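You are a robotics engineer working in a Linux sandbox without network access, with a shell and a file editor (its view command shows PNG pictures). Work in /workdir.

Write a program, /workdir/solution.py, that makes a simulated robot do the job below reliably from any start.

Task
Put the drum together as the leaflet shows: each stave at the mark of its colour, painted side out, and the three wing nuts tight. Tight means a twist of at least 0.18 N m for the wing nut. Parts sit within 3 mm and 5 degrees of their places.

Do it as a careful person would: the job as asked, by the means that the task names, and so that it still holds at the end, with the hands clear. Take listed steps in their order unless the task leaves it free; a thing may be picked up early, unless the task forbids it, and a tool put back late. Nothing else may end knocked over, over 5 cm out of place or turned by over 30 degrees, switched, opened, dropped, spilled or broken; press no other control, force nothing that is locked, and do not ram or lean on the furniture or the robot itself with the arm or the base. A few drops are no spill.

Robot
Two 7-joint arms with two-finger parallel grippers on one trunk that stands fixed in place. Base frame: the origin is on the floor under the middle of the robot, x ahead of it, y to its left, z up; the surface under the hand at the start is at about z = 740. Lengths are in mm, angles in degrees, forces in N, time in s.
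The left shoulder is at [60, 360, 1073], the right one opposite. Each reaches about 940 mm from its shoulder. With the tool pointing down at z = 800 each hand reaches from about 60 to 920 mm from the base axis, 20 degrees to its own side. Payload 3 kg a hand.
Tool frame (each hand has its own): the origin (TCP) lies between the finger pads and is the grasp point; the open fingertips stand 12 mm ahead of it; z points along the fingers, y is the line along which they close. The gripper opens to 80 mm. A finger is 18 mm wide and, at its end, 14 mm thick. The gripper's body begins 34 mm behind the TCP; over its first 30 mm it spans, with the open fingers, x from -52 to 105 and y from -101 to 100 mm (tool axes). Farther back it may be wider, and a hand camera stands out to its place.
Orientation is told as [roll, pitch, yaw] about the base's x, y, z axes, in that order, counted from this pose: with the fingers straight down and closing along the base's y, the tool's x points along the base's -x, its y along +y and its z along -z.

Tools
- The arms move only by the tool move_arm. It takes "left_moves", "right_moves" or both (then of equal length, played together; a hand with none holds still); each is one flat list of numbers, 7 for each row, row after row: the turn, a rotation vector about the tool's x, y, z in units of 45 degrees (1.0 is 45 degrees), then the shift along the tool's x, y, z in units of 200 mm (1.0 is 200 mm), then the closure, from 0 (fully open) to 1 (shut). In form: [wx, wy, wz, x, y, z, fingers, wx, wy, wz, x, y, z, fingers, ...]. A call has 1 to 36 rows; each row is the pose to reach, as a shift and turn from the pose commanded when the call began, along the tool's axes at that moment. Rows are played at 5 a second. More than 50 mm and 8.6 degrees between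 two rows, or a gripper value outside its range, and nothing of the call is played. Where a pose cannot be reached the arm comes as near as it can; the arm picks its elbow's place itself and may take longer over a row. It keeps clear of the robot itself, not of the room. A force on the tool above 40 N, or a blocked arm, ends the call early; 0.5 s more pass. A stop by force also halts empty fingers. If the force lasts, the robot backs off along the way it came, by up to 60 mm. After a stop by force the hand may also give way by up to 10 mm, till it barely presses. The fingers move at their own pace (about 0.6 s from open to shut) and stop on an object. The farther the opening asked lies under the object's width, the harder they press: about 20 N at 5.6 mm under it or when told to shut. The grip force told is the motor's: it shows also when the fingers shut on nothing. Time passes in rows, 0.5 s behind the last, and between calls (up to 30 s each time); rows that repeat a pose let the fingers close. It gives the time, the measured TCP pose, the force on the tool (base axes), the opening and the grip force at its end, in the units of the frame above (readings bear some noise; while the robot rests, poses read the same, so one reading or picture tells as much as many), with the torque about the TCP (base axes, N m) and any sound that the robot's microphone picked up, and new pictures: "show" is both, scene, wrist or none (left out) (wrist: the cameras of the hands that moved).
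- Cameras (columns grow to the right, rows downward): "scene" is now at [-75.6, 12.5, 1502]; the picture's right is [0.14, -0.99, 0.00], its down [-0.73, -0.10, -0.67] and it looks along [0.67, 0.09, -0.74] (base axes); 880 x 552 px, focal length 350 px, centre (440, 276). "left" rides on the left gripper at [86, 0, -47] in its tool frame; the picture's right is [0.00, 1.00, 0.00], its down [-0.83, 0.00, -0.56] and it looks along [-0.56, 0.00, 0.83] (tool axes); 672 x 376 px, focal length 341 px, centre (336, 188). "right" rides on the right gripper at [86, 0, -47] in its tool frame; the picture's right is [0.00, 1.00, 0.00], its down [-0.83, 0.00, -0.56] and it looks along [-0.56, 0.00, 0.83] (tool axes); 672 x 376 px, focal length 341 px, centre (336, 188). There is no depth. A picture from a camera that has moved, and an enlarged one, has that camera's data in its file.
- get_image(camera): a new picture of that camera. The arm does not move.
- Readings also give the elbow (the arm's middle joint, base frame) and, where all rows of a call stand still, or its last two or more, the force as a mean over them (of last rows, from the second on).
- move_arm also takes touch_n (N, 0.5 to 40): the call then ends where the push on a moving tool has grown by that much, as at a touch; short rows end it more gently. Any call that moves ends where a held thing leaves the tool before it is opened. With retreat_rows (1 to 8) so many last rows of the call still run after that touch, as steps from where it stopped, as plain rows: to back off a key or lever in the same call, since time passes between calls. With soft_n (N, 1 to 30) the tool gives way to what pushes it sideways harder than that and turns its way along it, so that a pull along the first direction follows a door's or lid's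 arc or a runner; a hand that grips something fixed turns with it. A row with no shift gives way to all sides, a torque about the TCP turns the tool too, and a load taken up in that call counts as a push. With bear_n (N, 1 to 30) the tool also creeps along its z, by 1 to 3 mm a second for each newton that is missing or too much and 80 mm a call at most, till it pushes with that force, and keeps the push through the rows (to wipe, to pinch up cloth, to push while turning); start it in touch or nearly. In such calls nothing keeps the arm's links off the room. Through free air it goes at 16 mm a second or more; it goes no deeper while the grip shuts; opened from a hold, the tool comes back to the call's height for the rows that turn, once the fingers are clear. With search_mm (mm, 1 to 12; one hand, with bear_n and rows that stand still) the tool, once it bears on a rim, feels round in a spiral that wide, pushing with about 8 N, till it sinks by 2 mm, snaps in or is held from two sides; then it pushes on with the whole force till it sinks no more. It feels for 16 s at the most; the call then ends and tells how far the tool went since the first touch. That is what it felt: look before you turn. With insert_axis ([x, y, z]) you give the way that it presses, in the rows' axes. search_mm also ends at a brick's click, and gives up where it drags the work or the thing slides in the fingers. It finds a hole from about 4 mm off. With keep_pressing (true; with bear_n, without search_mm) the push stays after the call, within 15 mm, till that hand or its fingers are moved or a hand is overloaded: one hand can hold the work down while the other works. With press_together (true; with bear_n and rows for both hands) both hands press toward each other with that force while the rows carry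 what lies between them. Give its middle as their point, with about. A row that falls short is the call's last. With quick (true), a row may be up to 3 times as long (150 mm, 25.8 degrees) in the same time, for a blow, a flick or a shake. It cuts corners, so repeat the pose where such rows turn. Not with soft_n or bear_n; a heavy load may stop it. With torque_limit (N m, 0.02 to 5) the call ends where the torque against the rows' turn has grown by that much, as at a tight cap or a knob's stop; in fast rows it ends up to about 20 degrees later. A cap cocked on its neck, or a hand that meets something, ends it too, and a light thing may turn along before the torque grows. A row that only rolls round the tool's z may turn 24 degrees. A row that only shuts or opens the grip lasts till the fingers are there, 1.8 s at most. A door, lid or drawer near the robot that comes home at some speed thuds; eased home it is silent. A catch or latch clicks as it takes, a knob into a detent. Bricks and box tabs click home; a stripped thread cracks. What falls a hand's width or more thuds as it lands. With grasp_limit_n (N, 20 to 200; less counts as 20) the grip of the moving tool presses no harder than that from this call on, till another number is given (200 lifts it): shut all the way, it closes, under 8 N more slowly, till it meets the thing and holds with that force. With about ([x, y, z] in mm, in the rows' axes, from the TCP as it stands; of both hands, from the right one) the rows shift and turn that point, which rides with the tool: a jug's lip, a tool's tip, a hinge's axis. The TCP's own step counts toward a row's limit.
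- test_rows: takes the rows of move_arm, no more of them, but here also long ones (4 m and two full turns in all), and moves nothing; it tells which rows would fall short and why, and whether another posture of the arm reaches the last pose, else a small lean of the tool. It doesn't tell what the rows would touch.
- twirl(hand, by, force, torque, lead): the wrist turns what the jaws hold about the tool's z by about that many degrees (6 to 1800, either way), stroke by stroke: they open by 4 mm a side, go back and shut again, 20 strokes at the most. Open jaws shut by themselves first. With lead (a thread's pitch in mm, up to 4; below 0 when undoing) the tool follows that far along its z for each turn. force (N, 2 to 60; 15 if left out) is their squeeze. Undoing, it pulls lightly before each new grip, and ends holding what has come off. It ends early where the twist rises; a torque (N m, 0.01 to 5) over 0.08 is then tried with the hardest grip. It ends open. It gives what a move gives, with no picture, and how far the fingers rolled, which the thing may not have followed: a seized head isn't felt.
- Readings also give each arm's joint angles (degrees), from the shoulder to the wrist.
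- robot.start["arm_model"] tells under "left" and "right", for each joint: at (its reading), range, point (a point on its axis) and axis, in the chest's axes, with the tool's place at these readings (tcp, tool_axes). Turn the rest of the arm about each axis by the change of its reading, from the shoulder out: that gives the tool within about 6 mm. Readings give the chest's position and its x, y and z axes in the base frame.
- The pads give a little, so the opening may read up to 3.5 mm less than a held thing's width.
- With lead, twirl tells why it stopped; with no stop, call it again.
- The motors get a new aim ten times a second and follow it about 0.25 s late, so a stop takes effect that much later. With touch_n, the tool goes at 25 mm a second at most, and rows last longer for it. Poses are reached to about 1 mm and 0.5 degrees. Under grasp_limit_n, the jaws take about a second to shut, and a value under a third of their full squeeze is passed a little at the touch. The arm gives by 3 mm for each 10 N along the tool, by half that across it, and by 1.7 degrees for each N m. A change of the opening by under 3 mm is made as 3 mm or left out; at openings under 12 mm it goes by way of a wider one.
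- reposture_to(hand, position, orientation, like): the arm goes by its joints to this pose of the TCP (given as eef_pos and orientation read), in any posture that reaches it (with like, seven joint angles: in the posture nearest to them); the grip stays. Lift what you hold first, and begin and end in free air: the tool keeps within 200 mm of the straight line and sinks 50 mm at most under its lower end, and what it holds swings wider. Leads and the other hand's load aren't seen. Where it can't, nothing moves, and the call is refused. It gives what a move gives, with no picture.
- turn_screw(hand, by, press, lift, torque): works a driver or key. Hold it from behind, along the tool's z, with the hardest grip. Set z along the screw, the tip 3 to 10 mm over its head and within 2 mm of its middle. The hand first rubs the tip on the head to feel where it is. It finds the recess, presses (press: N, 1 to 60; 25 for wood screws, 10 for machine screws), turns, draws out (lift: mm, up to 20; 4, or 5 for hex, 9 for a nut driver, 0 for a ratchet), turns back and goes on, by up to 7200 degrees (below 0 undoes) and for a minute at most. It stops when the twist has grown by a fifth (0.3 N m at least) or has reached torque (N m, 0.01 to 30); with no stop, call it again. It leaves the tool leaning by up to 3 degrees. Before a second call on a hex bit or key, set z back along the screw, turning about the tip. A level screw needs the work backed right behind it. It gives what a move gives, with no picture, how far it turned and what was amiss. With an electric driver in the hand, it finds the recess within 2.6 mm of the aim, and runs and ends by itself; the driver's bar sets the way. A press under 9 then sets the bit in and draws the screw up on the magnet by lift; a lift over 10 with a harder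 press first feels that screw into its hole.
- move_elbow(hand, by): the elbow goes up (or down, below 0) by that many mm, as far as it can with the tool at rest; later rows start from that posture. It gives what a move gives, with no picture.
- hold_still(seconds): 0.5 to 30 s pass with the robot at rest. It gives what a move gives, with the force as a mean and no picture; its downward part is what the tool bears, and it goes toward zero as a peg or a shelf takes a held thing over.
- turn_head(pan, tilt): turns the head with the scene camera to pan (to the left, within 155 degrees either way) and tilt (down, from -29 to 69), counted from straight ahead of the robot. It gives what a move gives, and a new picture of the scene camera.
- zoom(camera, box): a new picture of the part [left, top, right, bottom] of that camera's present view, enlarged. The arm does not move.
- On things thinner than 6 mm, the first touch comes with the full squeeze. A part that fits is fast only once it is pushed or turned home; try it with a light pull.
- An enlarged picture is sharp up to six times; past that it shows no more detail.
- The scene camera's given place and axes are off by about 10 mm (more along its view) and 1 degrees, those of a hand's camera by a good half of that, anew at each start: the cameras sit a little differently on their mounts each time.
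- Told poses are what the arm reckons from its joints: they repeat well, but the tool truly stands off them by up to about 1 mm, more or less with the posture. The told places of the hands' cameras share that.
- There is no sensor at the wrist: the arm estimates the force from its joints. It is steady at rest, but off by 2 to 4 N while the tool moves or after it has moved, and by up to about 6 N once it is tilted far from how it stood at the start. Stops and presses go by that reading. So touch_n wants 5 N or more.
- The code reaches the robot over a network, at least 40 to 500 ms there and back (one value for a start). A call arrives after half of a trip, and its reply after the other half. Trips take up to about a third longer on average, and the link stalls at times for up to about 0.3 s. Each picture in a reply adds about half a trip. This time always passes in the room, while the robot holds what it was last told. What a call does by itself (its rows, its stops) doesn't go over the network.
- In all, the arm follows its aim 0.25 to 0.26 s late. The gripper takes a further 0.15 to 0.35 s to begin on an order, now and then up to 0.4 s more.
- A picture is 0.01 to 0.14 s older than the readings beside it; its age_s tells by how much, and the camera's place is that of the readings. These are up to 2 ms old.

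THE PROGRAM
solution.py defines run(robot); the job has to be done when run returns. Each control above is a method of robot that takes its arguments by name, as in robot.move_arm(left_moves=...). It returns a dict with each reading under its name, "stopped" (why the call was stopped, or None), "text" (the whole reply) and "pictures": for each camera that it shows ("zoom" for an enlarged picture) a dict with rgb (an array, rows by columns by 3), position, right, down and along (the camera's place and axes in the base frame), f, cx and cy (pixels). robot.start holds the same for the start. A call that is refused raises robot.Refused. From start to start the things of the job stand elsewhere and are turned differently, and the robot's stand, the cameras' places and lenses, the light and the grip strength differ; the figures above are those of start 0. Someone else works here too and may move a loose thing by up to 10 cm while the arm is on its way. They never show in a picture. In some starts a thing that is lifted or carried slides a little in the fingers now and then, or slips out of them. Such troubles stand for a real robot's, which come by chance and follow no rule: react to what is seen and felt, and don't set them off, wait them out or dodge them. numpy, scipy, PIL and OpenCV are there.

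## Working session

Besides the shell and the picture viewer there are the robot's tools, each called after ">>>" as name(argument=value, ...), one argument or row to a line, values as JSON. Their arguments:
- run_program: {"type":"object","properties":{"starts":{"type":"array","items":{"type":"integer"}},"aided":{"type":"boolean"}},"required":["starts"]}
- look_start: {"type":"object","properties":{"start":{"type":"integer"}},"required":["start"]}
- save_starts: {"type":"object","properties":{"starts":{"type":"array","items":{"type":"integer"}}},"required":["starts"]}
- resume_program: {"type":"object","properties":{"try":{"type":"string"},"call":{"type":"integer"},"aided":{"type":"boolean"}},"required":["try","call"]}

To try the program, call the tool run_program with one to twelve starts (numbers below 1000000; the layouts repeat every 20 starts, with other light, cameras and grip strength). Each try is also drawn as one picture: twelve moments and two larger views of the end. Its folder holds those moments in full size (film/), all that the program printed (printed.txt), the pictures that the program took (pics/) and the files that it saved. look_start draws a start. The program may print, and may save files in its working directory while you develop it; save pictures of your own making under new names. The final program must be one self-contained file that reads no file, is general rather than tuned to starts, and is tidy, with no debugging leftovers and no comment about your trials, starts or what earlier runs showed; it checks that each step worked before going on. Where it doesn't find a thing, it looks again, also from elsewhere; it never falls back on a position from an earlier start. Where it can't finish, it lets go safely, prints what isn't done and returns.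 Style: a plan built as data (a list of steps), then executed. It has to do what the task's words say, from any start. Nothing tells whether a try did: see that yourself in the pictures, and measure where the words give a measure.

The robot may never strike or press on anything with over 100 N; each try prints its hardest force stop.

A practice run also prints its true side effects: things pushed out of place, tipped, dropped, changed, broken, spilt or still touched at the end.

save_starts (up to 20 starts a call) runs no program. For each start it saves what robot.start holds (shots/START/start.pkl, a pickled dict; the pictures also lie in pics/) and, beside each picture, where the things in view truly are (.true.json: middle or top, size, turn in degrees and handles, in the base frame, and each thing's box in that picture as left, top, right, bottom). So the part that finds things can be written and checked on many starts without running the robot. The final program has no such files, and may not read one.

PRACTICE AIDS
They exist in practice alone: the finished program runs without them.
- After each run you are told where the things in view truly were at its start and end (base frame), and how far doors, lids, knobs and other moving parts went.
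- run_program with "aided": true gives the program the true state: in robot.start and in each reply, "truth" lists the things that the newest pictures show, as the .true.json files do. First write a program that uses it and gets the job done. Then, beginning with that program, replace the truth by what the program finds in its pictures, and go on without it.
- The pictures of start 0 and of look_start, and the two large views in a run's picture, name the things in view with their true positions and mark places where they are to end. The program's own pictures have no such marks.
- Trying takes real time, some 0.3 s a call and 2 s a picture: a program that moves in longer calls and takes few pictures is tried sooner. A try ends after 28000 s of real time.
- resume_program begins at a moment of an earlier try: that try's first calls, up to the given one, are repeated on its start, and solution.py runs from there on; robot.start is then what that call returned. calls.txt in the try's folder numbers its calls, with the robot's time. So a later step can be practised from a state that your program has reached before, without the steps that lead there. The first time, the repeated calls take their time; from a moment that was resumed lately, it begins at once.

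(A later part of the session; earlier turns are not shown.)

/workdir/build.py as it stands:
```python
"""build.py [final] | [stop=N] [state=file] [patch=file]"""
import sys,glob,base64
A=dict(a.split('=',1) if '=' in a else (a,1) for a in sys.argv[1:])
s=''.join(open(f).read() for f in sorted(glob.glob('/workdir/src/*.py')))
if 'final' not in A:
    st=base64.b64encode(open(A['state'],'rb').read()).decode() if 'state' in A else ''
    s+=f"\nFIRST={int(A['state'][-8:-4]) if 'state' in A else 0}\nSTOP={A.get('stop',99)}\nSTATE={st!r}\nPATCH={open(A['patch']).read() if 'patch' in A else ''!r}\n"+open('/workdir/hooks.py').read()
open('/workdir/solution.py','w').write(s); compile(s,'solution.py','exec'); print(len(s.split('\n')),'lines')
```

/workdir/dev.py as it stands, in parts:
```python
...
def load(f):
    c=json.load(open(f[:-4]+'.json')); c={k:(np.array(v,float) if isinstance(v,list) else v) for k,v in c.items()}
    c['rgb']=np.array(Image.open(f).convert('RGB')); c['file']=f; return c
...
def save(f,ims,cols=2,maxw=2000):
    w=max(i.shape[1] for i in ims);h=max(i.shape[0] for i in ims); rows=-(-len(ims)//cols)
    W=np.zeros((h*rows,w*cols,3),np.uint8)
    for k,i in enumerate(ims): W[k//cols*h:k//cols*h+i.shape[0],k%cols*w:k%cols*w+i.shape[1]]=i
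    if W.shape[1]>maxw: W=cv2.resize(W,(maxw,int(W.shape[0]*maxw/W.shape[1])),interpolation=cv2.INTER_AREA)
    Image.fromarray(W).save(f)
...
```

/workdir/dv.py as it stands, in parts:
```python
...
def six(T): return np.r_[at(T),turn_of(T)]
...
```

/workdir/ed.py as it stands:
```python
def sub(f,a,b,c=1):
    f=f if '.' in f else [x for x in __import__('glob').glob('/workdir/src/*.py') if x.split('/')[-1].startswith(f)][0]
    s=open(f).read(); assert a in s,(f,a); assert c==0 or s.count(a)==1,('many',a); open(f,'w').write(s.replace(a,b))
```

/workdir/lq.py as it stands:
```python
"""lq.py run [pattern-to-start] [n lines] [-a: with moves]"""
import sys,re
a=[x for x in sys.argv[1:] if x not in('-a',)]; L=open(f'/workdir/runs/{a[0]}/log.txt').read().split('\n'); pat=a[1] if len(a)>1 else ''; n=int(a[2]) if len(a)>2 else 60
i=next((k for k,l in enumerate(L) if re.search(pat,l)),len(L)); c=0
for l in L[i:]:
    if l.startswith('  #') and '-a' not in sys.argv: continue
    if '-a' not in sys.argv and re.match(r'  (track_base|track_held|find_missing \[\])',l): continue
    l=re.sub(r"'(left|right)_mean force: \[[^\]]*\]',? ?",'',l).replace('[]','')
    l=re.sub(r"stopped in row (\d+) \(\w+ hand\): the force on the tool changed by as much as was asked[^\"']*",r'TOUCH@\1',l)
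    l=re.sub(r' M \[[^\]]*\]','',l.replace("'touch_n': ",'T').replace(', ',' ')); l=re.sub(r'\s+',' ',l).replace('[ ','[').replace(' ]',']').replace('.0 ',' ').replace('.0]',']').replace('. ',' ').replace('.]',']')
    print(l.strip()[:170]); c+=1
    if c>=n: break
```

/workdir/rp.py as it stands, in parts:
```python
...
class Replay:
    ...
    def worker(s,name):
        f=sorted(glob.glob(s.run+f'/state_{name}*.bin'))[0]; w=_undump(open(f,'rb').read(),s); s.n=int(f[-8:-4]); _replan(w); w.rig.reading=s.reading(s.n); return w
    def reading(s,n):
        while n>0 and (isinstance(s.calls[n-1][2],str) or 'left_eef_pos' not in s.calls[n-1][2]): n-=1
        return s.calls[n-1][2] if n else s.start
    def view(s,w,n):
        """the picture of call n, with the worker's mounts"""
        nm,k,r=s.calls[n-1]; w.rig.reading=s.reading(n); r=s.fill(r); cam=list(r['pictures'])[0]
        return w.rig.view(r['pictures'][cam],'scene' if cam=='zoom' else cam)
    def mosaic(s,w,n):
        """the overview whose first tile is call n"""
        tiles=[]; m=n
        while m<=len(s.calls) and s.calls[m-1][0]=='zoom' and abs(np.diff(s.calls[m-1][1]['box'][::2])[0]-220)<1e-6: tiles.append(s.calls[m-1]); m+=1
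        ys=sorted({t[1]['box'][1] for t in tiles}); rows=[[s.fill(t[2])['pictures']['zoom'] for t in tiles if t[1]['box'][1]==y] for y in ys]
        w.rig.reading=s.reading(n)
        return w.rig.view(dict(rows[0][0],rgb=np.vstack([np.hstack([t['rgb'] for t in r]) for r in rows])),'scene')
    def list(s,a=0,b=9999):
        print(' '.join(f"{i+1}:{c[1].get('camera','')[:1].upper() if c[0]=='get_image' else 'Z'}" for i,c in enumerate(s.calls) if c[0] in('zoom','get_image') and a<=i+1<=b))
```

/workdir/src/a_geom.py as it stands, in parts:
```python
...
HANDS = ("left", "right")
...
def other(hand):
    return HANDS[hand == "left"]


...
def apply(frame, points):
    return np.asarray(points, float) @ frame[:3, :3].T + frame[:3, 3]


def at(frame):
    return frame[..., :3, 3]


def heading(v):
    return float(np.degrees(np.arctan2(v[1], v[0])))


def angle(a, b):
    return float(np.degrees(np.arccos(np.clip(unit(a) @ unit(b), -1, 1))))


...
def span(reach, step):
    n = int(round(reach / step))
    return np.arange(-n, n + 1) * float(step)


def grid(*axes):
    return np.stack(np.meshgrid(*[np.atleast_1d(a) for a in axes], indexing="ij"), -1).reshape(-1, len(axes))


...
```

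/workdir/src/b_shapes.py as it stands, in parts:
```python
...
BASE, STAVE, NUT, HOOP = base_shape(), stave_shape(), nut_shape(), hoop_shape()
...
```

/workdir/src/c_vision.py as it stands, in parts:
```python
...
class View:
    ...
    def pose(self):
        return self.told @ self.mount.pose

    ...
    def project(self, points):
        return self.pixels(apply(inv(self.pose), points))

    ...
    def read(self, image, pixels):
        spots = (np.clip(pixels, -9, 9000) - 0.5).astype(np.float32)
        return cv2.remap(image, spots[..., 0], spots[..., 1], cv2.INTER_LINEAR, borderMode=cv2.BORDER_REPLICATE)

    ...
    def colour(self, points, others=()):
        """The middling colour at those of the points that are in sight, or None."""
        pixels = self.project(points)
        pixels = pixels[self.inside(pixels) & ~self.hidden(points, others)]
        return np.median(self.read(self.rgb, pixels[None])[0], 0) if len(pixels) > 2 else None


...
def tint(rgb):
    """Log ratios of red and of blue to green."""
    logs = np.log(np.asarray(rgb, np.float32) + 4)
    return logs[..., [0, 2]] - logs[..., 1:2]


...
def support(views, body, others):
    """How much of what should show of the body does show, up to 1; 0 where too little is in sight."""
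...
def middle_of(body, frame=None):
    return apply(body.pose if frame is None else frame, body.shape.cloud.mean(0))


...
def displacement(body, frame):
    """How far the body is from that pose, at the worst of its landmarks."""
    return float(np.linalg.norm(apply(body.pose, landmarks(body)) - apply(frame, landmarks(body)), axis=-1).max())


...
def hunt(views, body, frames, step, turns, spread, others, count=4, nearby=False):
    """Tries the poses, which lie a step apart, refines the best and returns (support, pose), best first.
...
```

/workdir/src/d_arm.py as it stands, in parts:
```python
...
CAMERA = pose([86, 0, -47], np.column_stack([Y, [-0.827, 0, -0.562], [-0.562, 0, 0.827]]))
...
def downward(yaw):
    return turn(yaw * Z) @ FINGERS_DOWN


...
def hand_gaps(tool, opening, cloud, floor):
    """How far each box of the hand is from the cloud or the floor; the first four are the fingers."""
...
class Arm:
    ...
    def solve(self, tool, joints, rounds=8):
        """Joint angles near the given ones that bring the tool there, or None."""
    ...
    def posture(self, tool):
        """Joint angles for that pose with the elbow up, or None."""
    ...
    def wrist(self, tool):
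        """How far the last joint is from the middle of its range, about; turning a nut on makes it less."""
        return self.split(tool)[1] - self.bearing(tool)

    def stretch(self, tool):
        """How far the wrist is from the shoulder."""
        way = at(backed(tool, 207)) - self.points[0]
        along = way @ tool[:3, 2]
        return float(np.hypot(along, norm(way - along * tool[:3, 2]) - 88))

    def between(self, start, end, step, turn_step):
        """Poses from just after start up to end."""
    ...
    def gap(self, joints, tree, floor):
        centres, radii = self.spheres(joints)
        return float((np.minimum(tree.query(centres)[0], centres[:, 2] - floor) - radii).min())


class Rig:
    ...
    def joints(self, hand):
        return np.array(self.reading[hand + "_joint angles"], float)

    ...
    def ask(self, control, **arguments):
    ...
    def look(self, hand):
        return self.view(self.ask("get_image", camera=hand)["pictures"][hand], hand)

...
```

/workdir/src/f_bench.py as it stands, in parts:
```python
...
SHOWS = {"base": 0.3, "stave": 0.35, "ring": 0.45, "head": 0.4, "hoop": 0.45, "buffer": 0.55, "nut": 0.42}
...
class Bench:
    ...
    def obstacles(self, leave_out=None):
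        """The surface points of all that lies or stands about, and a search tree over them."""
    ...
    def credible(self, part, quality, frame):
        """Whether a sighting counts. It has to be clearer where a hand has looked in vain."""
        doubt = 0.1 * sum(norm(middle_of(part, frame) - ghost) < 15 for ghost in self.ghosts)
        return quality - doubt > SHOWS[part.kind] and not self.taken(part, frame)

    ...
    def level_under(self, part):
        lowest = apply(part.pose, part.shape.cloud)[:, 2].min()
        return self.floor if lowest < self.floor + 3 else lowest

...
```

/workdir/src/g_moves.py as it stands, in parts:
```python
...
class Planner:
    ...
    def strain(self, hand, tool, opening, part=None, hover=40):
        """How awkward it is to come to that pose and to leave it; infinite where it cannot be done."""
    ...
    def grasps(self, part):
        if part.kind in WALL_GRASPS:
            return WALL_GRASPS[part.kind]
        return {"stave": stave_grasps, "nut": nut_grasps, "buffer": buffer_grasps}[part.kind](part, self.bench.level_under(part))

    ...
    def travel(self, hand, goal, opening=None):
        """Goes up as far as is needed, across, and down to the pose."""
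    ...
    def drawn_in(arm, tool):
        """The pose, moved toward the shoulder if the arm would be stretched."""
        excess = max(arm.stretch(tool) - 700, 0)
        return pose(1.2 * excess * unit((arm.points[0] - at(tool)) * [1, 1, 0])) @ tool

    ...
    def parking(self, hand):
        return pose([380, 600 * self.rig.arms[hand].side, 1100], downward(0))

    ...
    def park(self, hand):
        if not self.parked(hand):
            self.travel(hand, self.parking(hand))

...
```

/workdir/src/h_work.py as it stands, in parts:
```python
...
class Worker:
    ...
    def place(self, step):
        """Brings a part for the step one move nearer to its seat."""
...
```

```bash
cd /workdir && ls runs/038_start7/ && cat > t20.py <<'E'
from rp import *
R=Replay('038_start7'); w=R.worker('02_0096'); b=w.bench; p=w.planner; r=w.router
st=[x for x in b.parts if x.name=='red stave' and not x.placed][0]
print(six(st.pose), st.pose[:3,:3], b.level_under(st), b.floor)
G=p.grasps(st); print(len(G))
for g in G[14:]:
    tool=st.pose@g.tool
    for hand in HANDS:
        arm=w.rig.arms[hand]
        cloud,tree=b.obstacles(st); gaps,low=hand_gaps(tool,g.opening,cloud,b.floor)
        j=arm.posture(tool)
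        print(hand[0],at(g.tool).round(),'lean',round(angle(tool[:3,2],-Z)),'way',round(g.tool[2,0],1),'wr',round(arm.wrist(tool)),'str',round(arm.stretch(tool)),'fing',gaps[:4].min().round(1),'body',gaps[4:].round(),low[4:].min().round(),'room',None if j is None else round(arm.gap(j,tree,b.floor)), round(p.strain(hand,tool,g.opening,st),2))
E
python t20.py | head -70
```

```text
calls.pkl
calls.txt
film
film.png
log.txt
pics
printed.txt
solution.py
state_01_0067.bin
state_02_0096.bin
state_02_0107.bin
state_99_0052.bin
state_99_0081.bin
state_99_0096.bin
state_99_0107.bin
state_99_0116.bin
state_99_0125.bin
state_99_0134.bin
[551.35 166.05 745.22 -80.2  -49.87  53.02] [[ 0.41 -0.02 -0.91]
 [ 0.91 -0.04  0.41]
 [-0.04 -1.    0.  ]] 739.0043219396141 739.0043219396141
24
l [  0.  -9. -88.] lean 2 way -1.0 wr -138 str 541 fing 0.0 body [ 1.  0. 42. 40. 30.  6.] 45.0 room 2 inf
r [  0.  -9. -88.] lean 2 way -1.0 wr 70 str 682 fing 0.0 body [ 1.  0. 42. 40. 30.  6.] 45.0 room -26 inf
l [  0.  -9. -88.] lean 2 way 1.0 wr 42 str 541 fing 0.0 body [ 1.  0. 33. 49. 39.  6.] 45.0 room -7 inf
r [  0.  -9. -88.] lean 2 way 1.0 wr -110 str 682 fing 0.0 body [ 1.  0. 33. 49. 39.  6.] 45.0 room -30 inf
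l [  0.  -9. -66.] lean 2 way -1.0 wr -138 str 519 fing 0.0 body [ 0.  0. 45. 36. 30.  7.] 45.0 room 18 inf
r [  0.  -9. -66.] lean 2 way -1.0 wr 69 str 673 fing 0.0 body [ 0.  0. 45. 36. 30.  7.] 45.0 room -32 inf
l [  0.  -9. -66.] lean 2 way 1.0 wr 42 str 519 fing 0.0 body [ 0.  0. 34. 47. 42.  7.] 45.0 room 12 inf
r [  0.  -9. -66.] lean 2 way 1.0 wr -111 str 673 fing 0.0 body [ 0.  0. 34. 47. 42.  7.] 45.0 room -32 inf
l [  0.  -9. -44.] lean 2 way -1.0 wr -138 str 498 fing 0.0 body [ 0.  0. 45. 35. 30. 18.] 45.0 room 18 inf
r [  0.  -9. -44.] lean 2 way -1.0 wr 67 str 664 fing 0.0 body [ 0.  0. 45. 35. 30. 18.] 45.0 room -31 inf
l [  0.  -9. -44.] lean 2 way 1.0 wr 42 str 498 fing 0.0 body [ 0.  0. 38. 46. 42. 18.] 45.0 room 18 inf
r [  0.  -9. -44.] lean 2 way 1.0 wr -113 str 664 fing 0.0 body [ 0.  0. 38. 46. 42. 18.] 45.0 room -28 inf
l [   0.   -9. -104.] lean 2 way -1.0 wr -138 str 556 fing 0.0 body [ 0.  0. 36. 45. 30.  6.] 45.0 room -12 inf
r [   0.   -9. -104.] lean 2 way -1.0 wr 71 str 688 fing 0.0 body [ 0.  0. 36. 45. 30.  6.] 45.0 room -21 inf
l [   0.   -9. -104.] lean 2 way 1.0 wr 42 str 556 fing 0.0 body [ 0.  0. 33. 48. 33.  6.] 45.0 room -19 inf
r [   0.   -9. -104.] lean 2 way 1.0 wr -109 str 688 fing 0.0 body [ 0.  0. 33. 48. 33.  6.] 45.0 room -24 inf
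l [  0.  -9. -22.] lean 2 way -1.0 wr -138 str 476 fing 9.0 body [ 1.  0. 45. 35. 31. 18.] 45.0 room 21 inf
r [  0.  -9. -22.] lean 2 way -1.0 wr 65 str 656 fing 9.0 body [ 1.  0. 45. 35. 31. 18.] 45.0 room -18 inf
l [  0.  -9. -22.] lean 2 way 1.0 wr 42 str 476 fing 9.0 body [ 1.  0. 45. 46. 47. 18.] 45.0 room 21 inf
r [  0.  -9. -22.] lean 2 way 1.0 wr -115 str 656 fing 9.0 body [ 1.  0. 45. 46. 47. 18.] 45.0 room -13 inf
```

```bash
cd /workdir && ls runs/038_start7/film runs/038_start7/pics | head -60; python - <<'E'
from rp import *
R=Replay('038_start7'); R.list(80,130)
E
```

```text
runs/038_start7/film:
00_0s.png
01_26s.png
02_47s.png
03_81s.png
04_103s.png
05_116s.png
06_139s.png
07_188s.png
08_230s.png
09_309s.png
10_349s.png
11_397s.png

runs/038_start7/pics:
069_zoom.json
069_zoom.png
070_zoom.json
070_zoom.png
071_zoom.json
071_zoom.png
072_zoom.json
072_zoom.png
074_zoom.json
074_zoom.png
075_zoom.json
075_zoom.png
078_left.json
078_left.png
080_left.json
080_left.png
083_left.json
083_left.png
085_left.json
085_left.png
088_left.json
088_left.png
095_left.json
095_left.png
096_zoom.json
096_zoom.png
099_left.json
099_left.png
100_zoom.json
100_zoom.png
104_zoom.json
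104_zoom.png
105_zoom.json
105_zoom.png
106_zoom.json
106_zoom.png
107_zoom.json
107_zoom.png
108_zoom.json
108_zoom.png
109_zoom.json
109_zoom.png
112_left.json
112_left.png
114_left.json
80:Z 83:Z 84:Z 85:Z 86:Z 87:Z 88:Z 90:L 92:L 94:L 96:L 98:Z 99:Z 100:Z 101:Z 102:Z 103:Z 105:L 107:L 109:Z 110:Z 111:Z 112:Z 113:Z 114:Z 116:L 118:Z 119:Z 120:Z 121:Z 122:Z 123:Z 125:L 127:Z 128:Z 129:Z 130:Z
```

View /workdir/runs/038_start7/pics/099_left.png

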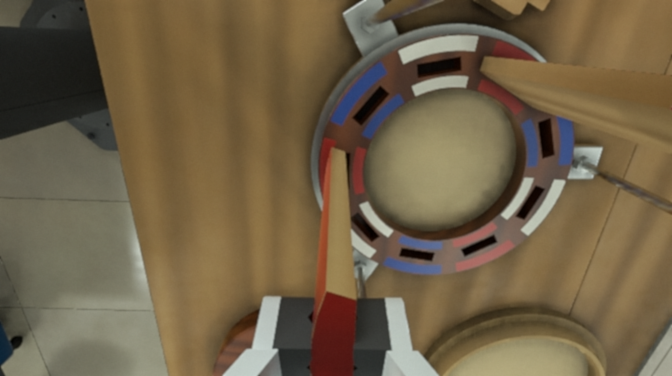

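View /workdir/runs/038_start7/film/11_397s.png

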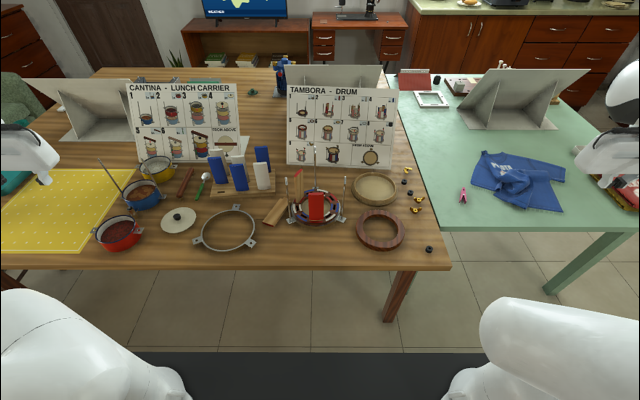

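```bash
cd /workdir && python lq.py 038_start7 'survey call 52' 70 | grep -v '^spot' ; python lq.py 038_start7 'survey call 107' 12 -a; cat > t21.py <<'E'
from rp import *
R=Replay('038_start7'); w=R.worker('02_0096'); b=w.bench
ov=R.mosaic(w,98); vs=[ov,R.view(w,105),R.view(w,107)]
for p in b.parts:
    if p.kind in('nut','buffer'):
        pts=apply(p.pose,p.shape.cloud.mean(0)+0.6*(p.shape.cloud-p.shape.cloud.mean(0)))
        print(p.kind,at(p.pose),[ (v.colour(pts),tint(v.colour(pts))) if v.colour(pts) is not None else None for v in vs],[round(support([v],p,b.bodies),2) for v in vs])
p=[p for p in b.parts if p.kind=='nut'][0]
print(tint(ov.colour(np.array([[450,0,740],[455,5,740],[450,10,740],[440,0,740]]))))
E
python t21.py
```

```text
== survey call 52 t 124.7
track_rack [742.84 277.92 738.9 0.14 0.08 96.34] [742.84 277.92 738.9 0.14 0.08 96.34] (0.8s)
review ['red stave'] (3.0s)
identify stave [551.47 166.31 744.95 -80.57 -49.47 53.01] z [-0.91 0.41 -0] y [-0.02 -0.04 -1] (0.0s)
find_missing [('red stave' [551 166 745 -81 -49 53])] (5.4s)
review ['nut' 'nut'] (3.3s)
identify nut [792.17 271.75 783.12 104.93 146.16 3.09] z [0.02 0.03 -1] y [0.95 0.32 0.03] (0.0s)
find_missing [('nut' [792 272 783 105 146 3]) ('nut' None)] (11.5s)
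identify nut [662.8 -357.9 738.91 0.88 0.22 -172.47] z [-0.01 -0 1] y [0.13 -0.99 -0] (0.0s)
find_missing [('nut' [663 -358 739 1 0 -172])] (3.5s)
survey +------------------ (28.3s)
== step 1 red stave call 67 t 164.6
first_move red stave [789 283 879 -0 -0 96] 1.92 left grasp [0 0 -4 -19 0 179] seat (0.3s)
!! TROUBLE the red stave slipped from the fingers
== survey call 81 t 214.4
track_rack [742.84 277.92 738.9 0.14 0.08 96.34] [742.84 277.92 738.9 0.14 0.08 96.34] (0.6s)
== survey call 107 t 308.4
# 108 l 22 t 331.8 [379.5 600.6 1099.3] [0 -0.2 0.1] F [0.7 -0.3 -0.2] w 80 0
track_base [620.78 8.2 739 0 0 1.74] sup [0.71] scene off [0 0 0 -0 0 0] (0.4s)
track_rack [742.84 277.92 738.9 0.14 0.08 96.34] [742.84 277.92 738.9 0.14 0.08 96.34] (0.7s)
# 115 l 20 t 341.8 [630.7 94.8 988.6] [-0.1 -0.2 -97] F [-0.3 -2.4 0.9] w 80 0
!! TROUBLE there is no way for the left arm
== survey call 116 t 341.8
# 117 l 20 t 348.3 [382.1 600.6 1101.2] [0.3 -0.1 -0.2] F [1.2 -2 0.6] w 80 0
track_base [620.78 8.25 739 0 0 1.74] sup [0.72] scene off [0 -0 0 -0 -0 0] (0.3s)
track_rack [742.84 277.92 738.9 0.14 0.08 96.34] [742.84 277.92 738.9 0.14 0.08 96.34] (0.8s)
# 124 l 20 t 358.1 [631.8 95.1 989] [-0.2 -0.1 -97] F [0.7 -1.1 1.3] w 80 0.1
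!! TROUBLE there is no way for the left arm
buffer [ 702.12 -337.17  738.74] [(array([51. , 57. , 55.5]), array([-0.1 , -0.02], dtype=float32)), (array([37. , 37.5, 32.5]), array([-0.01, -0.13], dtype=float32)), None] [0.82, 0.36, 0.0]
buffer [ 455.47 -342.38  739.06] [(array([49. , 54.5, 52.5]), array([-0.1 , -0.03], dtype=float32)), (array([45.5, 46. , 43.5]), array([-0.01, -0.05], dtype=float32)), None] [0.86, 0.4, 0.0]
buffer [ 761.55 -326.56  738.95] [(array([62., 69., 68.]), array([-0.1 , -0.01], dtype=float32)), (array([38. , 39. , 37.5]), array([-0.02, -0.04], dtype=float32)), None] [0.82, 0.42, 0.0]
nut [ 612.89 -333.98  738.8 ] [(array([189.5, 167. ,  71.5]), array([ 0.12, -0.82], dtype=float32)), (array([128.5,  99.5,  37. ]), array([ 0.25, -0.93], dtype=float32)), None] [0.6, 0.05, 0.0]
nut [ 662.9  -357.96  738.78] [(array([133.5, 114. ,  45. ]), array([ 0.15, -0.88], dtype=float32)), (array([126.,  95.,  32.]), array([ 0.27, -1.01], dtype=float32)), None] [0.59, 0.02, 0.0]
nut [ 834.95 -343.07  747.35] [(array([137.5, 114.5,  42. ]), array([ 0.18, -0.95], dtype=float32)), None, None] [0.52, 0.0, 0.0]
[ 0.19 -0.45]
```

```bash
cd /workdir && cat > t22.py <<'E'
from rp import *
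R=Replay('038_start7'); w=R.worker('99_0107'); b=w.bench; rig=w.rig; arm=rig.arms['left']
for n in (89,91,93,95,97,104,106,108,115,117,124):
    r=R.reading(n); print(n,r['left_joint angles'],r['left_elbow'],r['left_eef_pos'],r['left_orientation'])
rig.reading=R.reading(115); print(arm.limits)
spot=np.r_[at(b.base.pose)[:2],b.floor+40]
axes=downward(heading(spot-arm.points[0])+65); tool=pose(spot-axes@apply(CAMERA,(b.floor+350-spot[2])*Z),axes)
j=rig.joints('left')
for f in arm.between(rig.tool('left'),tool,20,8):
    j2=arm.solve(f,j,20); print(at(f).round(),round(arm.wrist(f)),j2)
    if j2 is not None: j=j2
E
python t22.py
```

```text
89 [28.4, 10.8, -1.0, 117.5, 0.5, 51.8, -73.2] [184.0, 295.1, 1368.0] [574.8, 91.8, 987.6] [-0.1, -0.2, -100.4]
91 [46.1, 10.7, -2.9, 117.7, 0.4, 51.7, 72.7] [159.9, 261.9, 1368.0] [482.1, -37.5, 987.6] [0.1, -0.2, 29.7]
93 [24.5, 18.8, 0.4, 105.8, -0.3, 55.6, -72.2] [222.9, 285.0, 1345.9] [631.4, 95.2, 988.2] [-0.2, 0.1, -97.3]
95 [50.1, 19.0, -11.7, 106.0, 4.4, 55.4, 69.6] [188.0, 233.0, 1346.0] [547.3, -39.7, 989.0] [0.0, -0.2, 33.1]
97 [23.2, -44.8, -50.3, 139.7, -33.8, 75.6, -8.0] [-85.0, 490.9, 1334.0] [380.8, 600.3, 1097.4] [-0.3, 0.0, -0.2]
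104 [67.8, 27.1, -48.7, 104.9, 23.6, 58.9, -87.4] [190.1, 204.8, 1329.9] [632.6, 96.8, 987.4] [-0.2, 0.0, -97.0]
106 [96.7, 40.3, -68.7, 103.6, 41.1, 65.9, 47.1] [110.1, 125.2, 1295.1] [546.7, -40.1, 987.6] [0.1, -0.1, 32.9]
108 [101.9, 34.4, -144.0, 141.2, 21.0, 68.9, -54.9] [82.0, 229.1, 1372.0] [379.5, 600.6, 1099.3] [0.0, -0.2, 0.1]
115 [151.7, -34.2, -118.1, 104.4, -33.8, 62.5, -50.9] [279.0, 394.8, 1312.2] [630.7, 94.8, 988.6] [-0.1, -0.2, -97.0]
117 [102.2, 34.0, -144.0, 140.8, 20.5, 68.9, -54.6] [82.3, 231.2, 1372.0] [382.1, 600.6, 1101.2] [0.3, -0.1, -0.2]
124 [152.2, -34.1, -118.7, 104.1, -33.4, 62.6, -51.2] [279.0, 393.9, 1313.0] [631.8, 95.1, 989.0] [-0.2, -0.1, -97.0]
[[-164.  -99. -164.    6. -164.  -33. -209.]
 [ 164.   99.  164.  174.  164.  179.  119.]]
[626.  87. 989.] -19 [ 153.15  -33.17 -119.16  104.79  -32.57   61.81  -43.12]
[621.  79. 989.] -10 [ 154.69  -32.16 -120.28  105.14  -31.38   61.24  -35.3 ]
[616.  71. 989.] -2 [ 156.28  -31.21 -121.44  105.44  -30.22   60.72  -27.47]
[611.  63. 989.] 7 [ 157.93  -30.31 -122.61  105.7   -29.11   60.24  -19.62]
[606.  55. 989.] 15 [ 159.63  -29.48 -123.8   105.92  -28.04   59.81  -11.76]
[601.  47. 989.] 24 [ 160.    -29.77 -123.22  105.96  -28.5    59.95   -2.96]
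[596.  39. 989.] 32 None
[591.  31. 988.] 41 None
[586.  24. 988.] 49 None
[581.  16. 988.] 58 None
[576.   8. 988.] 66 None
[571.  -0. 988.] 75 None
[566.  -8. 988.] 83 None
[562. -16. 988.] 92 None
[557. -24. 988.] 100 None
[552. -32. 988.] 109 None
[547. -40. 988.] 117 None
```

```bash
cd /workdir && cat > t23.py <<'E'
import pickle,glob,sys,numpy as np
for d in sorted(glob.glob('runs/'+sys.argv[1]+'*')):
    J={'left':[],'right':[]}
    try: f=open(d+'/calls.pkl','rb')
    except: continue
    pickle.load(f)
    while True:
        try: n,k,r=pickle.load(f)
        except Exception: break
        if isinstance(r,dict) and 'left_joint angles' in r:
            for h in J: J[h].append(r[h+'_joint angles'])
    print(d,len(J['left']),*[(h,np.array(J[h])[:,2].min(),np.array(J[h])[:,2].max()) for h in J if J[h]])
E
python t23.py 03 | sed 's/np.float64//g'; python t23.py 02| sed 's/np.float64//g' | tail -22
```

```text
runs/030_start1 149 ('left', (-49.5), (-49.4)) ('right', (13.2), (34.9))
runs/031_start0 121 ('left', (-24.4), (31.4)) ('right', (-23.2), (28.7))
runs/031_start10 22 ('left', (0.4), (43.0)) ('right', (-24.2), (33.3))
runs/031_start11 8 ('left', (-23.1), (-1.4)) ('right', (-28.5), (24.8))
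runs/031_start12 229 ('left', (-21.6), (30.2)) ('right', (-25.5), (30.5))
runs/031_start13 11 ('left', (-19.1), (27.3)) ('right', (-37.6), (19.7))
runs/031_start2 209 ('left', (-21.4), (30.9)) ('right', (-24.6), (29.1))
runs/031_start3 264 ('left', (-22.2), (29.8)) ('right', (-22.6), (31.6))
runs/031_start5 193 ('left', (-22.2), (31.0)) ('right', (-29.3), (23.4))
runs/031_start6 186 ('left', (-20.7), (23.0)) ('right', (-42.9), (16.5))
runs/031_start7 35 ('left', (-22.6), (11.1)) ('right', (-24.6), (29.6))
runs/031_start8 148 ('left', (-19.7), (33.5)) ('right', (-22.8), (30.5))
runs/031_start9 11 ('left', (11.6), (58.5)) ('right', (-37.9), (19.9))
runs/032_start1 326 ('left', (-47.3), (52.3)) ('right', (-39.7), (42.6))
runs/033_start1 131 ('left', (-37.7), (-17.1)) ('right', (-29.0), (-29.0))
runs/034_start1 342 ('left', (-44.4), (37.6)) ('right', (-24.8), (32.9))
runs/035_start1 164 ('left', (-47.2), (-46.9)) ('right', (-18.7), (19.1))
runs/036_start1 235 ('left', (-62.3), (-31.6)) ('right', (-28.5), (33.7))
runs/037_start1 154 ('left', (-47.1), (-46.9)) ('right', (-9.4), (31.2))
runs/038_start7 31 ('left', (-144.1), (11.6)) ('right', (-13.8), (-13.7))
runs/021_start0 79 ('left', (-22.0), (30.5)) ('right', (-23.2), (26.7))
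runs/021_start1 15 ('left', (-31.1), (10.9)) ('right', (-29.1), (26.5))
runs/021_start4 15 ('left', (-18.6), (15.2)) ('right', (-28.8), (30.2))
runs/022_start1 11 ('left', (-20.7), (12.4)) ('right', (-29.2), (28.5))
runs/022_start12 11 ('left', (-21.5), (12.2)) ('right', (-25.5), (30.5))
runs/022_start14 11 ('left', (-19.4), (11.1)) ('right', (-30.2), (23.8))
runs/022_start15 11 ('left', (-24.1), (3.6)) ('right', (-36.4), (15.8))
runs/022_start4 11 ('left', (-18.6), (16.7)) ('right', (-28.8), (31.3))
runs/022_start7 11 ('left', (-22.6), (8.0)) ('right', (-24.5), (29.7))
runs/023_start1 256 ('left', (-20.7), (28.8)) ('right', (-29.1), (28.6))
runs/023_start14 239 ('left', (-28.6), (28.8)) ('right', (-30.2), (23.9))
runs/023_start4 231 ('left', (-18.7), (30.6)) ('right', (-28.8), (31.2))
runs/024_start1 114 ('left', (-3.7), (29.9)) ('right', (-18.9), (32.6))
runs/025_start1 20 ('left', (-1.9), (-1.8)) ('right', (0.8), (41.7))
runs/026_start1 144 ('left', (-2.0), (-1.8)) ('right', (-1.4), (41.7))
runs/027_start1 51 ('left', (-1.9), (-1.8)) ('right', (-2.1), (41.8))
runs/028_start1 230 ('left', (-49.9), (54.2)) ('right', (-45.2), (42.2))
runs/029_start1 125 ('left', (-49.7), (-49.5)) ('right', (1.8), (66.2))
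```

```bash
cd /workdir && cat > e1.py <<'E'
from ed import sub
sub('d_','''    def turn_head(self, pan, tilt):''','''    def swivel(self, hand):
        """How far the elbow has wandered round from its usual place."""
        return abs(self.joints(hand)[2])

    def unwind(self, hand):
        like = self.arms[hand].posture(self.tool(hand))
        self.ask("reposture_to", hand=hand, position=self.reading[hand + "_eef_pos"],
                 orientation=self.reading[hand + "_orientation"], like=[float(v) for v in like])

    def turn_head(self, pan, tilt):''')
sub('g_','''            self.travel(hand, self.parking(hand))

    def call_up(self, hand):
        """Makes room for that hand."""
        self.park(other(hand))
''','''            self.travel(hand, self.parking(hand))
        if self.rig.swivel(hand) > 40:
            self.rig.unwind(hand)

    def call_up(self, hand):
        """Makes room for that hand, and sets its posture right if need be."""
        self.park(other(hand))
        if self.rig.swivel(hand) > 70:
            self.park(hand)
''')
sub('f_','''                quality, frame = self.spot(views, part)
                part.known = self.credible(part, quality + 0.08 * part.placed, frame)
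                stays = part.placed and (part.kind == "buffer" or displacement(part, frame) < 3.5)
''','''                quality, frame = self.spot(views[:1], part)
                if quality < SHOWS[part.kind] + 0.1:
                    quality, frame = max((quality, frame), self.spot(views, part), key=lambda f: f[0])
                part.known = self.credible(part, quality + 0.08 * part.placed, frame)
                stays = (part.placed and part.kind == "buffer") or displacement(part, frame) < 3.5
''')
sub('f_','''        """Checks that these parts are where they were last, as far as the views show those places."""''','''        """Checks that these parts are where they were last, as far as the views show those places. The first is the sharpest."""''')
sub('e_','''        found += hunt(views, body, frames, 1.6, span(4, 2), [2, 2, 1, 4, 4, 4], rest, 4)[:1]
    return sorted(found, key=lambda f: -f[0])
''','''        found += hunt(views, body, frames, 1.6, span(4, 2), [2, 2, 1, 4, 4, 4], rest, 4)[:1]
    return sorted((f for f in found if body.kind != "nut" or brassy(views, f[1])), key=lambda f: -f[0])


def brassy(views, frame):
    """Whether a view shows brass where a nut in that pose would be."""
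    middle = NUT.cloud.mean(0)
    colours = [view.colour(apply(frame, middle + 0.6 * (NUT.cloud - middle))) for view in views]
    return any(colour is not None and tint(colour)[1] < -0.62 and tint(colour)[0] < 0.6 for colour in colours)
''')
sub('h_','''        for yaw in -65, 65:
            axes = downward(heading(spot - rig.arms[hand].points[0]) + yaw)
            tool = pose(spot - axes @ apply(CAMERA, (self.bench.floor + 350 - spot[2]) * Z), axes)
            self.planner.travel(hand, self.planner.drawn_in(rig.arms[hand], tool), 80)
            views.append(rig.look(hand))
''','''        for yaw in -65, 65:
            axes = downward(heading(spot - rig.arms[hand].points[0]) + yaw)
            tool = pose(spot - axes @ apply(CAMERA, (self.bench.floor + 350 - spot[2]) * Z), axes)
            with contextlib.suppress(Trouble):
                self.planner.travel(hand, self.planner.drawn_in(rig.arms[hand], tool), 80)
                views.append(rig.look(hand))
''')
sub('a_','import itertools\n','import contextlib\nimport itertools\n')
E
python e1.py; cat > t24.py <<'E'
from rp import *
import pickle
# nut tints over all starts: true nuts in the start scene pictures of earlier runs
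out=[]
for d in sorted(glob.glob('runs/0[23]*_start*')):
    if not glob.glob(d+'/state_00_*'): continue
    try:
        R=Replay(d[5:]); w=R.worker('00'); n=[i+1 for i,c in enumerate(R.calls) if c[0]=='zoom'][0]; ov=R.mosaic(w,n)
    except Exception as e: print(d,e); continue
    m=NUT.cloud.mean(0)
    print(d,[tint(ov.colour(apply(p.pose,m+0.6*(NUT.cloud-m)))).round(2).tolist() for p in w.bench.parts if p.kind=='nut' and p.known], 'wood',tint(ov.colour(apply(w.bench.rack.pose,grid([-100,100],[-20,20],20)))).round(2))
E
python t24.py 2>&1 | sed 's/0000[0-9]*//g;s/9999[0-9]*//g' | cut -c1-200
```

```text
runs/021_start0 [[0.17, -0.88], [0.15, -0.94], [0.18, -0.88]] wood [ 0.66 -0.36]
runs/021_start1 [[0.20, -0.98], [0.23, -0.99], [0.47, -1.65]] wood [ 0.66 -0.39]
runs/021_start4 [[0.21, -0.91], [0.15, -0.75], [0.21, -0.95]] wood [ 0.62 -0.39]
runs/022_start1 [[0.25, -0.97], [0.21, -0.98], [0.47, -1.55]] wood [ 0.65 -0.39]
runs/022_start12 [[0.25, -0.85], [0.31, -1.12], [0.31, -1.3]] wood [ 0.67 -0.43]
runs/022_start14 [[0.18, -0.99], [0.31, -1.14], [0.37, -1.51]] wood [0.56 0.02]
runs/022_start15 [[0.15, -0.83], [0.17, -0.82], [0.01, -0.09]] wood [ 0.6  -0.41]
runs/022_start4 [[0.23, -0.91], [0.15, -0.75], [0.23, -0.93]] wood [ 0.62 -0.39]
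runs/022_start7 [[0.15, -0.77], [0.15, -0.91], [0.18, -0.93]] wood [ 0.63 -0.44]
runs/023_start1 [[0.20, -0.98], [0.23, -0.99], [0.47, -1.65]] wood [ 0.65 -0.39]
runs/023_start14 [[0.2, -0.95], [0.34, -1.14], [0.36, -1.53]] wood [0.56 0.01]
runs/023_start4 [[0.20, -0.93], [0.15, -0.6], [0.23, -0.95]] wood [ 0.63 -0.39]
runs/031_start0 [[0.17, -0.87], [0.15, -0.94], [0.2, -0.87]] wood [ 0.66 -0.36]
runs/031_start10 [[0.21, -0.74], [0.23, -0.94], [0.49, -1.5]] wood [ 0.57 -0.11]
runs/031_start12 [[0.25, -0.85], [0.31, -1.08], [0.33, -1.37]] wood [ 0.67 -0.43]
runs/031_start2 [[0.17, -0.95], [0.20, -0.87], [0.15, -0.91]] wood [ 0.61 -0.44]
runs/031_start3 [[0.2, -0.92], [0.2, -0.64], [0.49, -1.62]] wood [ 0.34 -0.41]
runs/031_start5 [[0.36, -1.55], [0.09, -0.81], [0.1, -0.87]] wood [ 0.62 -0.34]
runs/031_start6 [[0.38, -1.40], [0.34, -1.2], [0.15, -0.67]] wood [ 0.52 -0.02]
runs/031_start7 [[0.15, -0.79], [0.15, -0.91], [0.18, -0.93]] wood [ 0.63 -0.43]
runs/031_start8 [[0.15, -0.54], [0.21, -0.87], [0.2, -0.92]] wood [ 0.64 -0.39]
```

```bash
cd /workdir && cat > t24.py <<'E'
from rp import *
m=NUT.cloud.mean(0)
def share(v,fr):
    t=tint(v.read(v.rgb,v.project(apply(fr,m+0.7*(NUT.cloud-m)))[None])[0]); return round(float(np.mean((t[:,1]<-0.7)&(t[:,0]<0.6))),2)
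ims=[]
for d in ['022_start15','023_start4','031_start3','031_start6','031_start8']:
    R=Replay(d); w=R.worker('00'); n=[i+1 for i,c in enumerate(R.calls) if c[0]=='zoom'][0]; ov=R.mosaic(w,n)
    ns=[p for p in w.bench.parts if p.kind=='nut' and p.known]
    print(d,[(share(ov,p.pose),at(p.pose).round().tolist(),round(support([ov],p,w.bench.bodies),2)) for p in ns])
    for p in ns:
        u=ov.project(middle_of(p)).astype(int); ims.append(cv2.resize(ov.rgb[u[1]-35:u[1]+35,u[0]-35:u[0]+35],(180,180)))
save(np.vstack([np.hstack(ims[i::3]) for i in range(3)]),'v/a.png') if 0 else Image.fromarray(np.vstack([np.hstack(ims[i::3]) for i in range(3)])).save('v/a.png')
R=Replay('038_start7'); w=R.worker('01_'); R.list(52,67); ov=R.mosaic(w,54)
print([(share(v,p.pose),at(p.pose)) for p in w.bench.parts if p.kind=='nut' for v in (ov,R.view(w,65),R.view(w,67))])
E
python t24.py 2>&1 | cut -c1-600
```

```text
022_start15 [(0.82, [699.0, -241.0, 740.0], 0.64), (0.93, [600.0, -249.0, 748.0], 0.66), (0.0, [862.0, 455.0, 749.0], 0.37)]
023_start4 [(0.84, [691.0, -237.0, 749.0], 0.62), (0.78, [636.0, -236.0, 740.0], 0.62), (0.72, [851.0, -172.0, 749.0], 0.59)]
031_start3 [(0.74, [680.0, -349.0, 741.0], 0.62), (0.78, [620.0, -350.0, 740.0], 0.57), (0.59, [848.0, -351.0, 749.0], 0.53)]
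031_start6 [(0.86, [661.0, -202.0, 748.0], 0.59), (0.78, [754.0, -193.0, 748.0], 0.57), (0.8, [594.0, -173.0, 739.0], 0.59)]
031_start8 [(0.56, [723.0, -334.0, 739.0], 0.59), (0.66, [796.0, -314.0, 748.0], 0.56), (0.68, [631.0, -362.0, 748.0], 0.56)]
54:Z 55:Z 56:Z 57:Z 58:Z 59:Z 61:L 63:L 65:L 67:L
[(0.0, array([792.17, 271.75, 783.12])), (0.0, array([792.17, 271.75, 783.12])), (0.0, array([792.17, 271.75, 783.12])), (0.88, array([ 662.8 , -357.9 ,  738.91])), (0.85, array([ 662.8 , -357.9 ,  738.91])), (0.0, array([ 662.8 , -357.9 ,  738.91])), (0.81, array([ 834.72, -343.03,  747.34])), (0.0, array([ 834.72, -343.03,  747.34])), (0.0, array([ 834.72, -343.03,  747.34]))]
```

View /workdir/v/a.png

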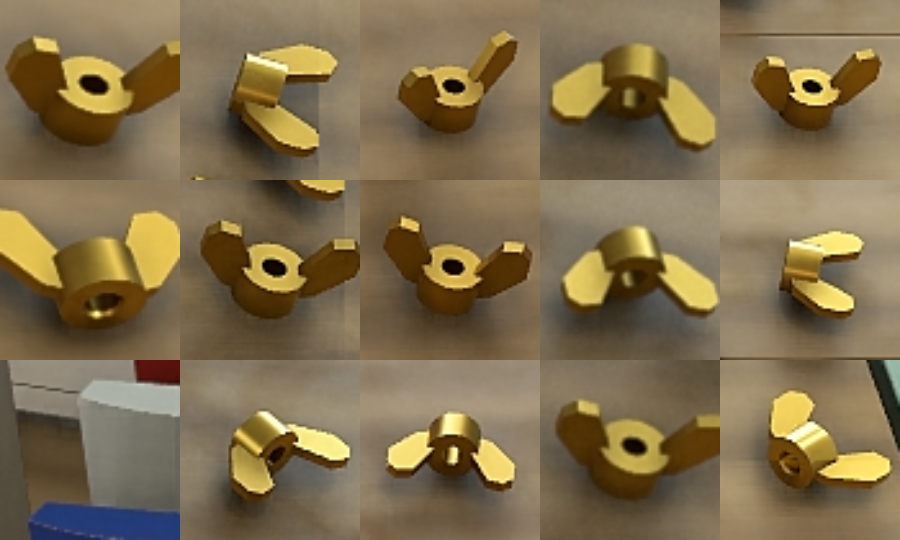

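```bash
cd /workdir && cat > e1.py <<'E'
from ed import sub
sub('e_','''    middle = NUT.cloud.mean(0)
    colours = [view.colour(apply(frame, middle + 0.6 * (NUT.cloud - middle))) for view in views]
    return any(colour is not None and tint(colour)[1] < -0.62 and tint(colour)[0] < 0.6 for colour in colours)
''','''    points = apply(frame, 0.3 * NUT.cloud.mean(0) + 0.7 * NUT.cloud)
    tints = [tint(view.read(view.rgb, view.project(points)[None])[0]) for view in views]
    return any(np.mean((t[:, 1] < -0.7) & (t[:, 0] < 0.6)) > 0.3 for t in tints)
''')
E
python e1.py; python build.py
```

```text
2184 lines
```

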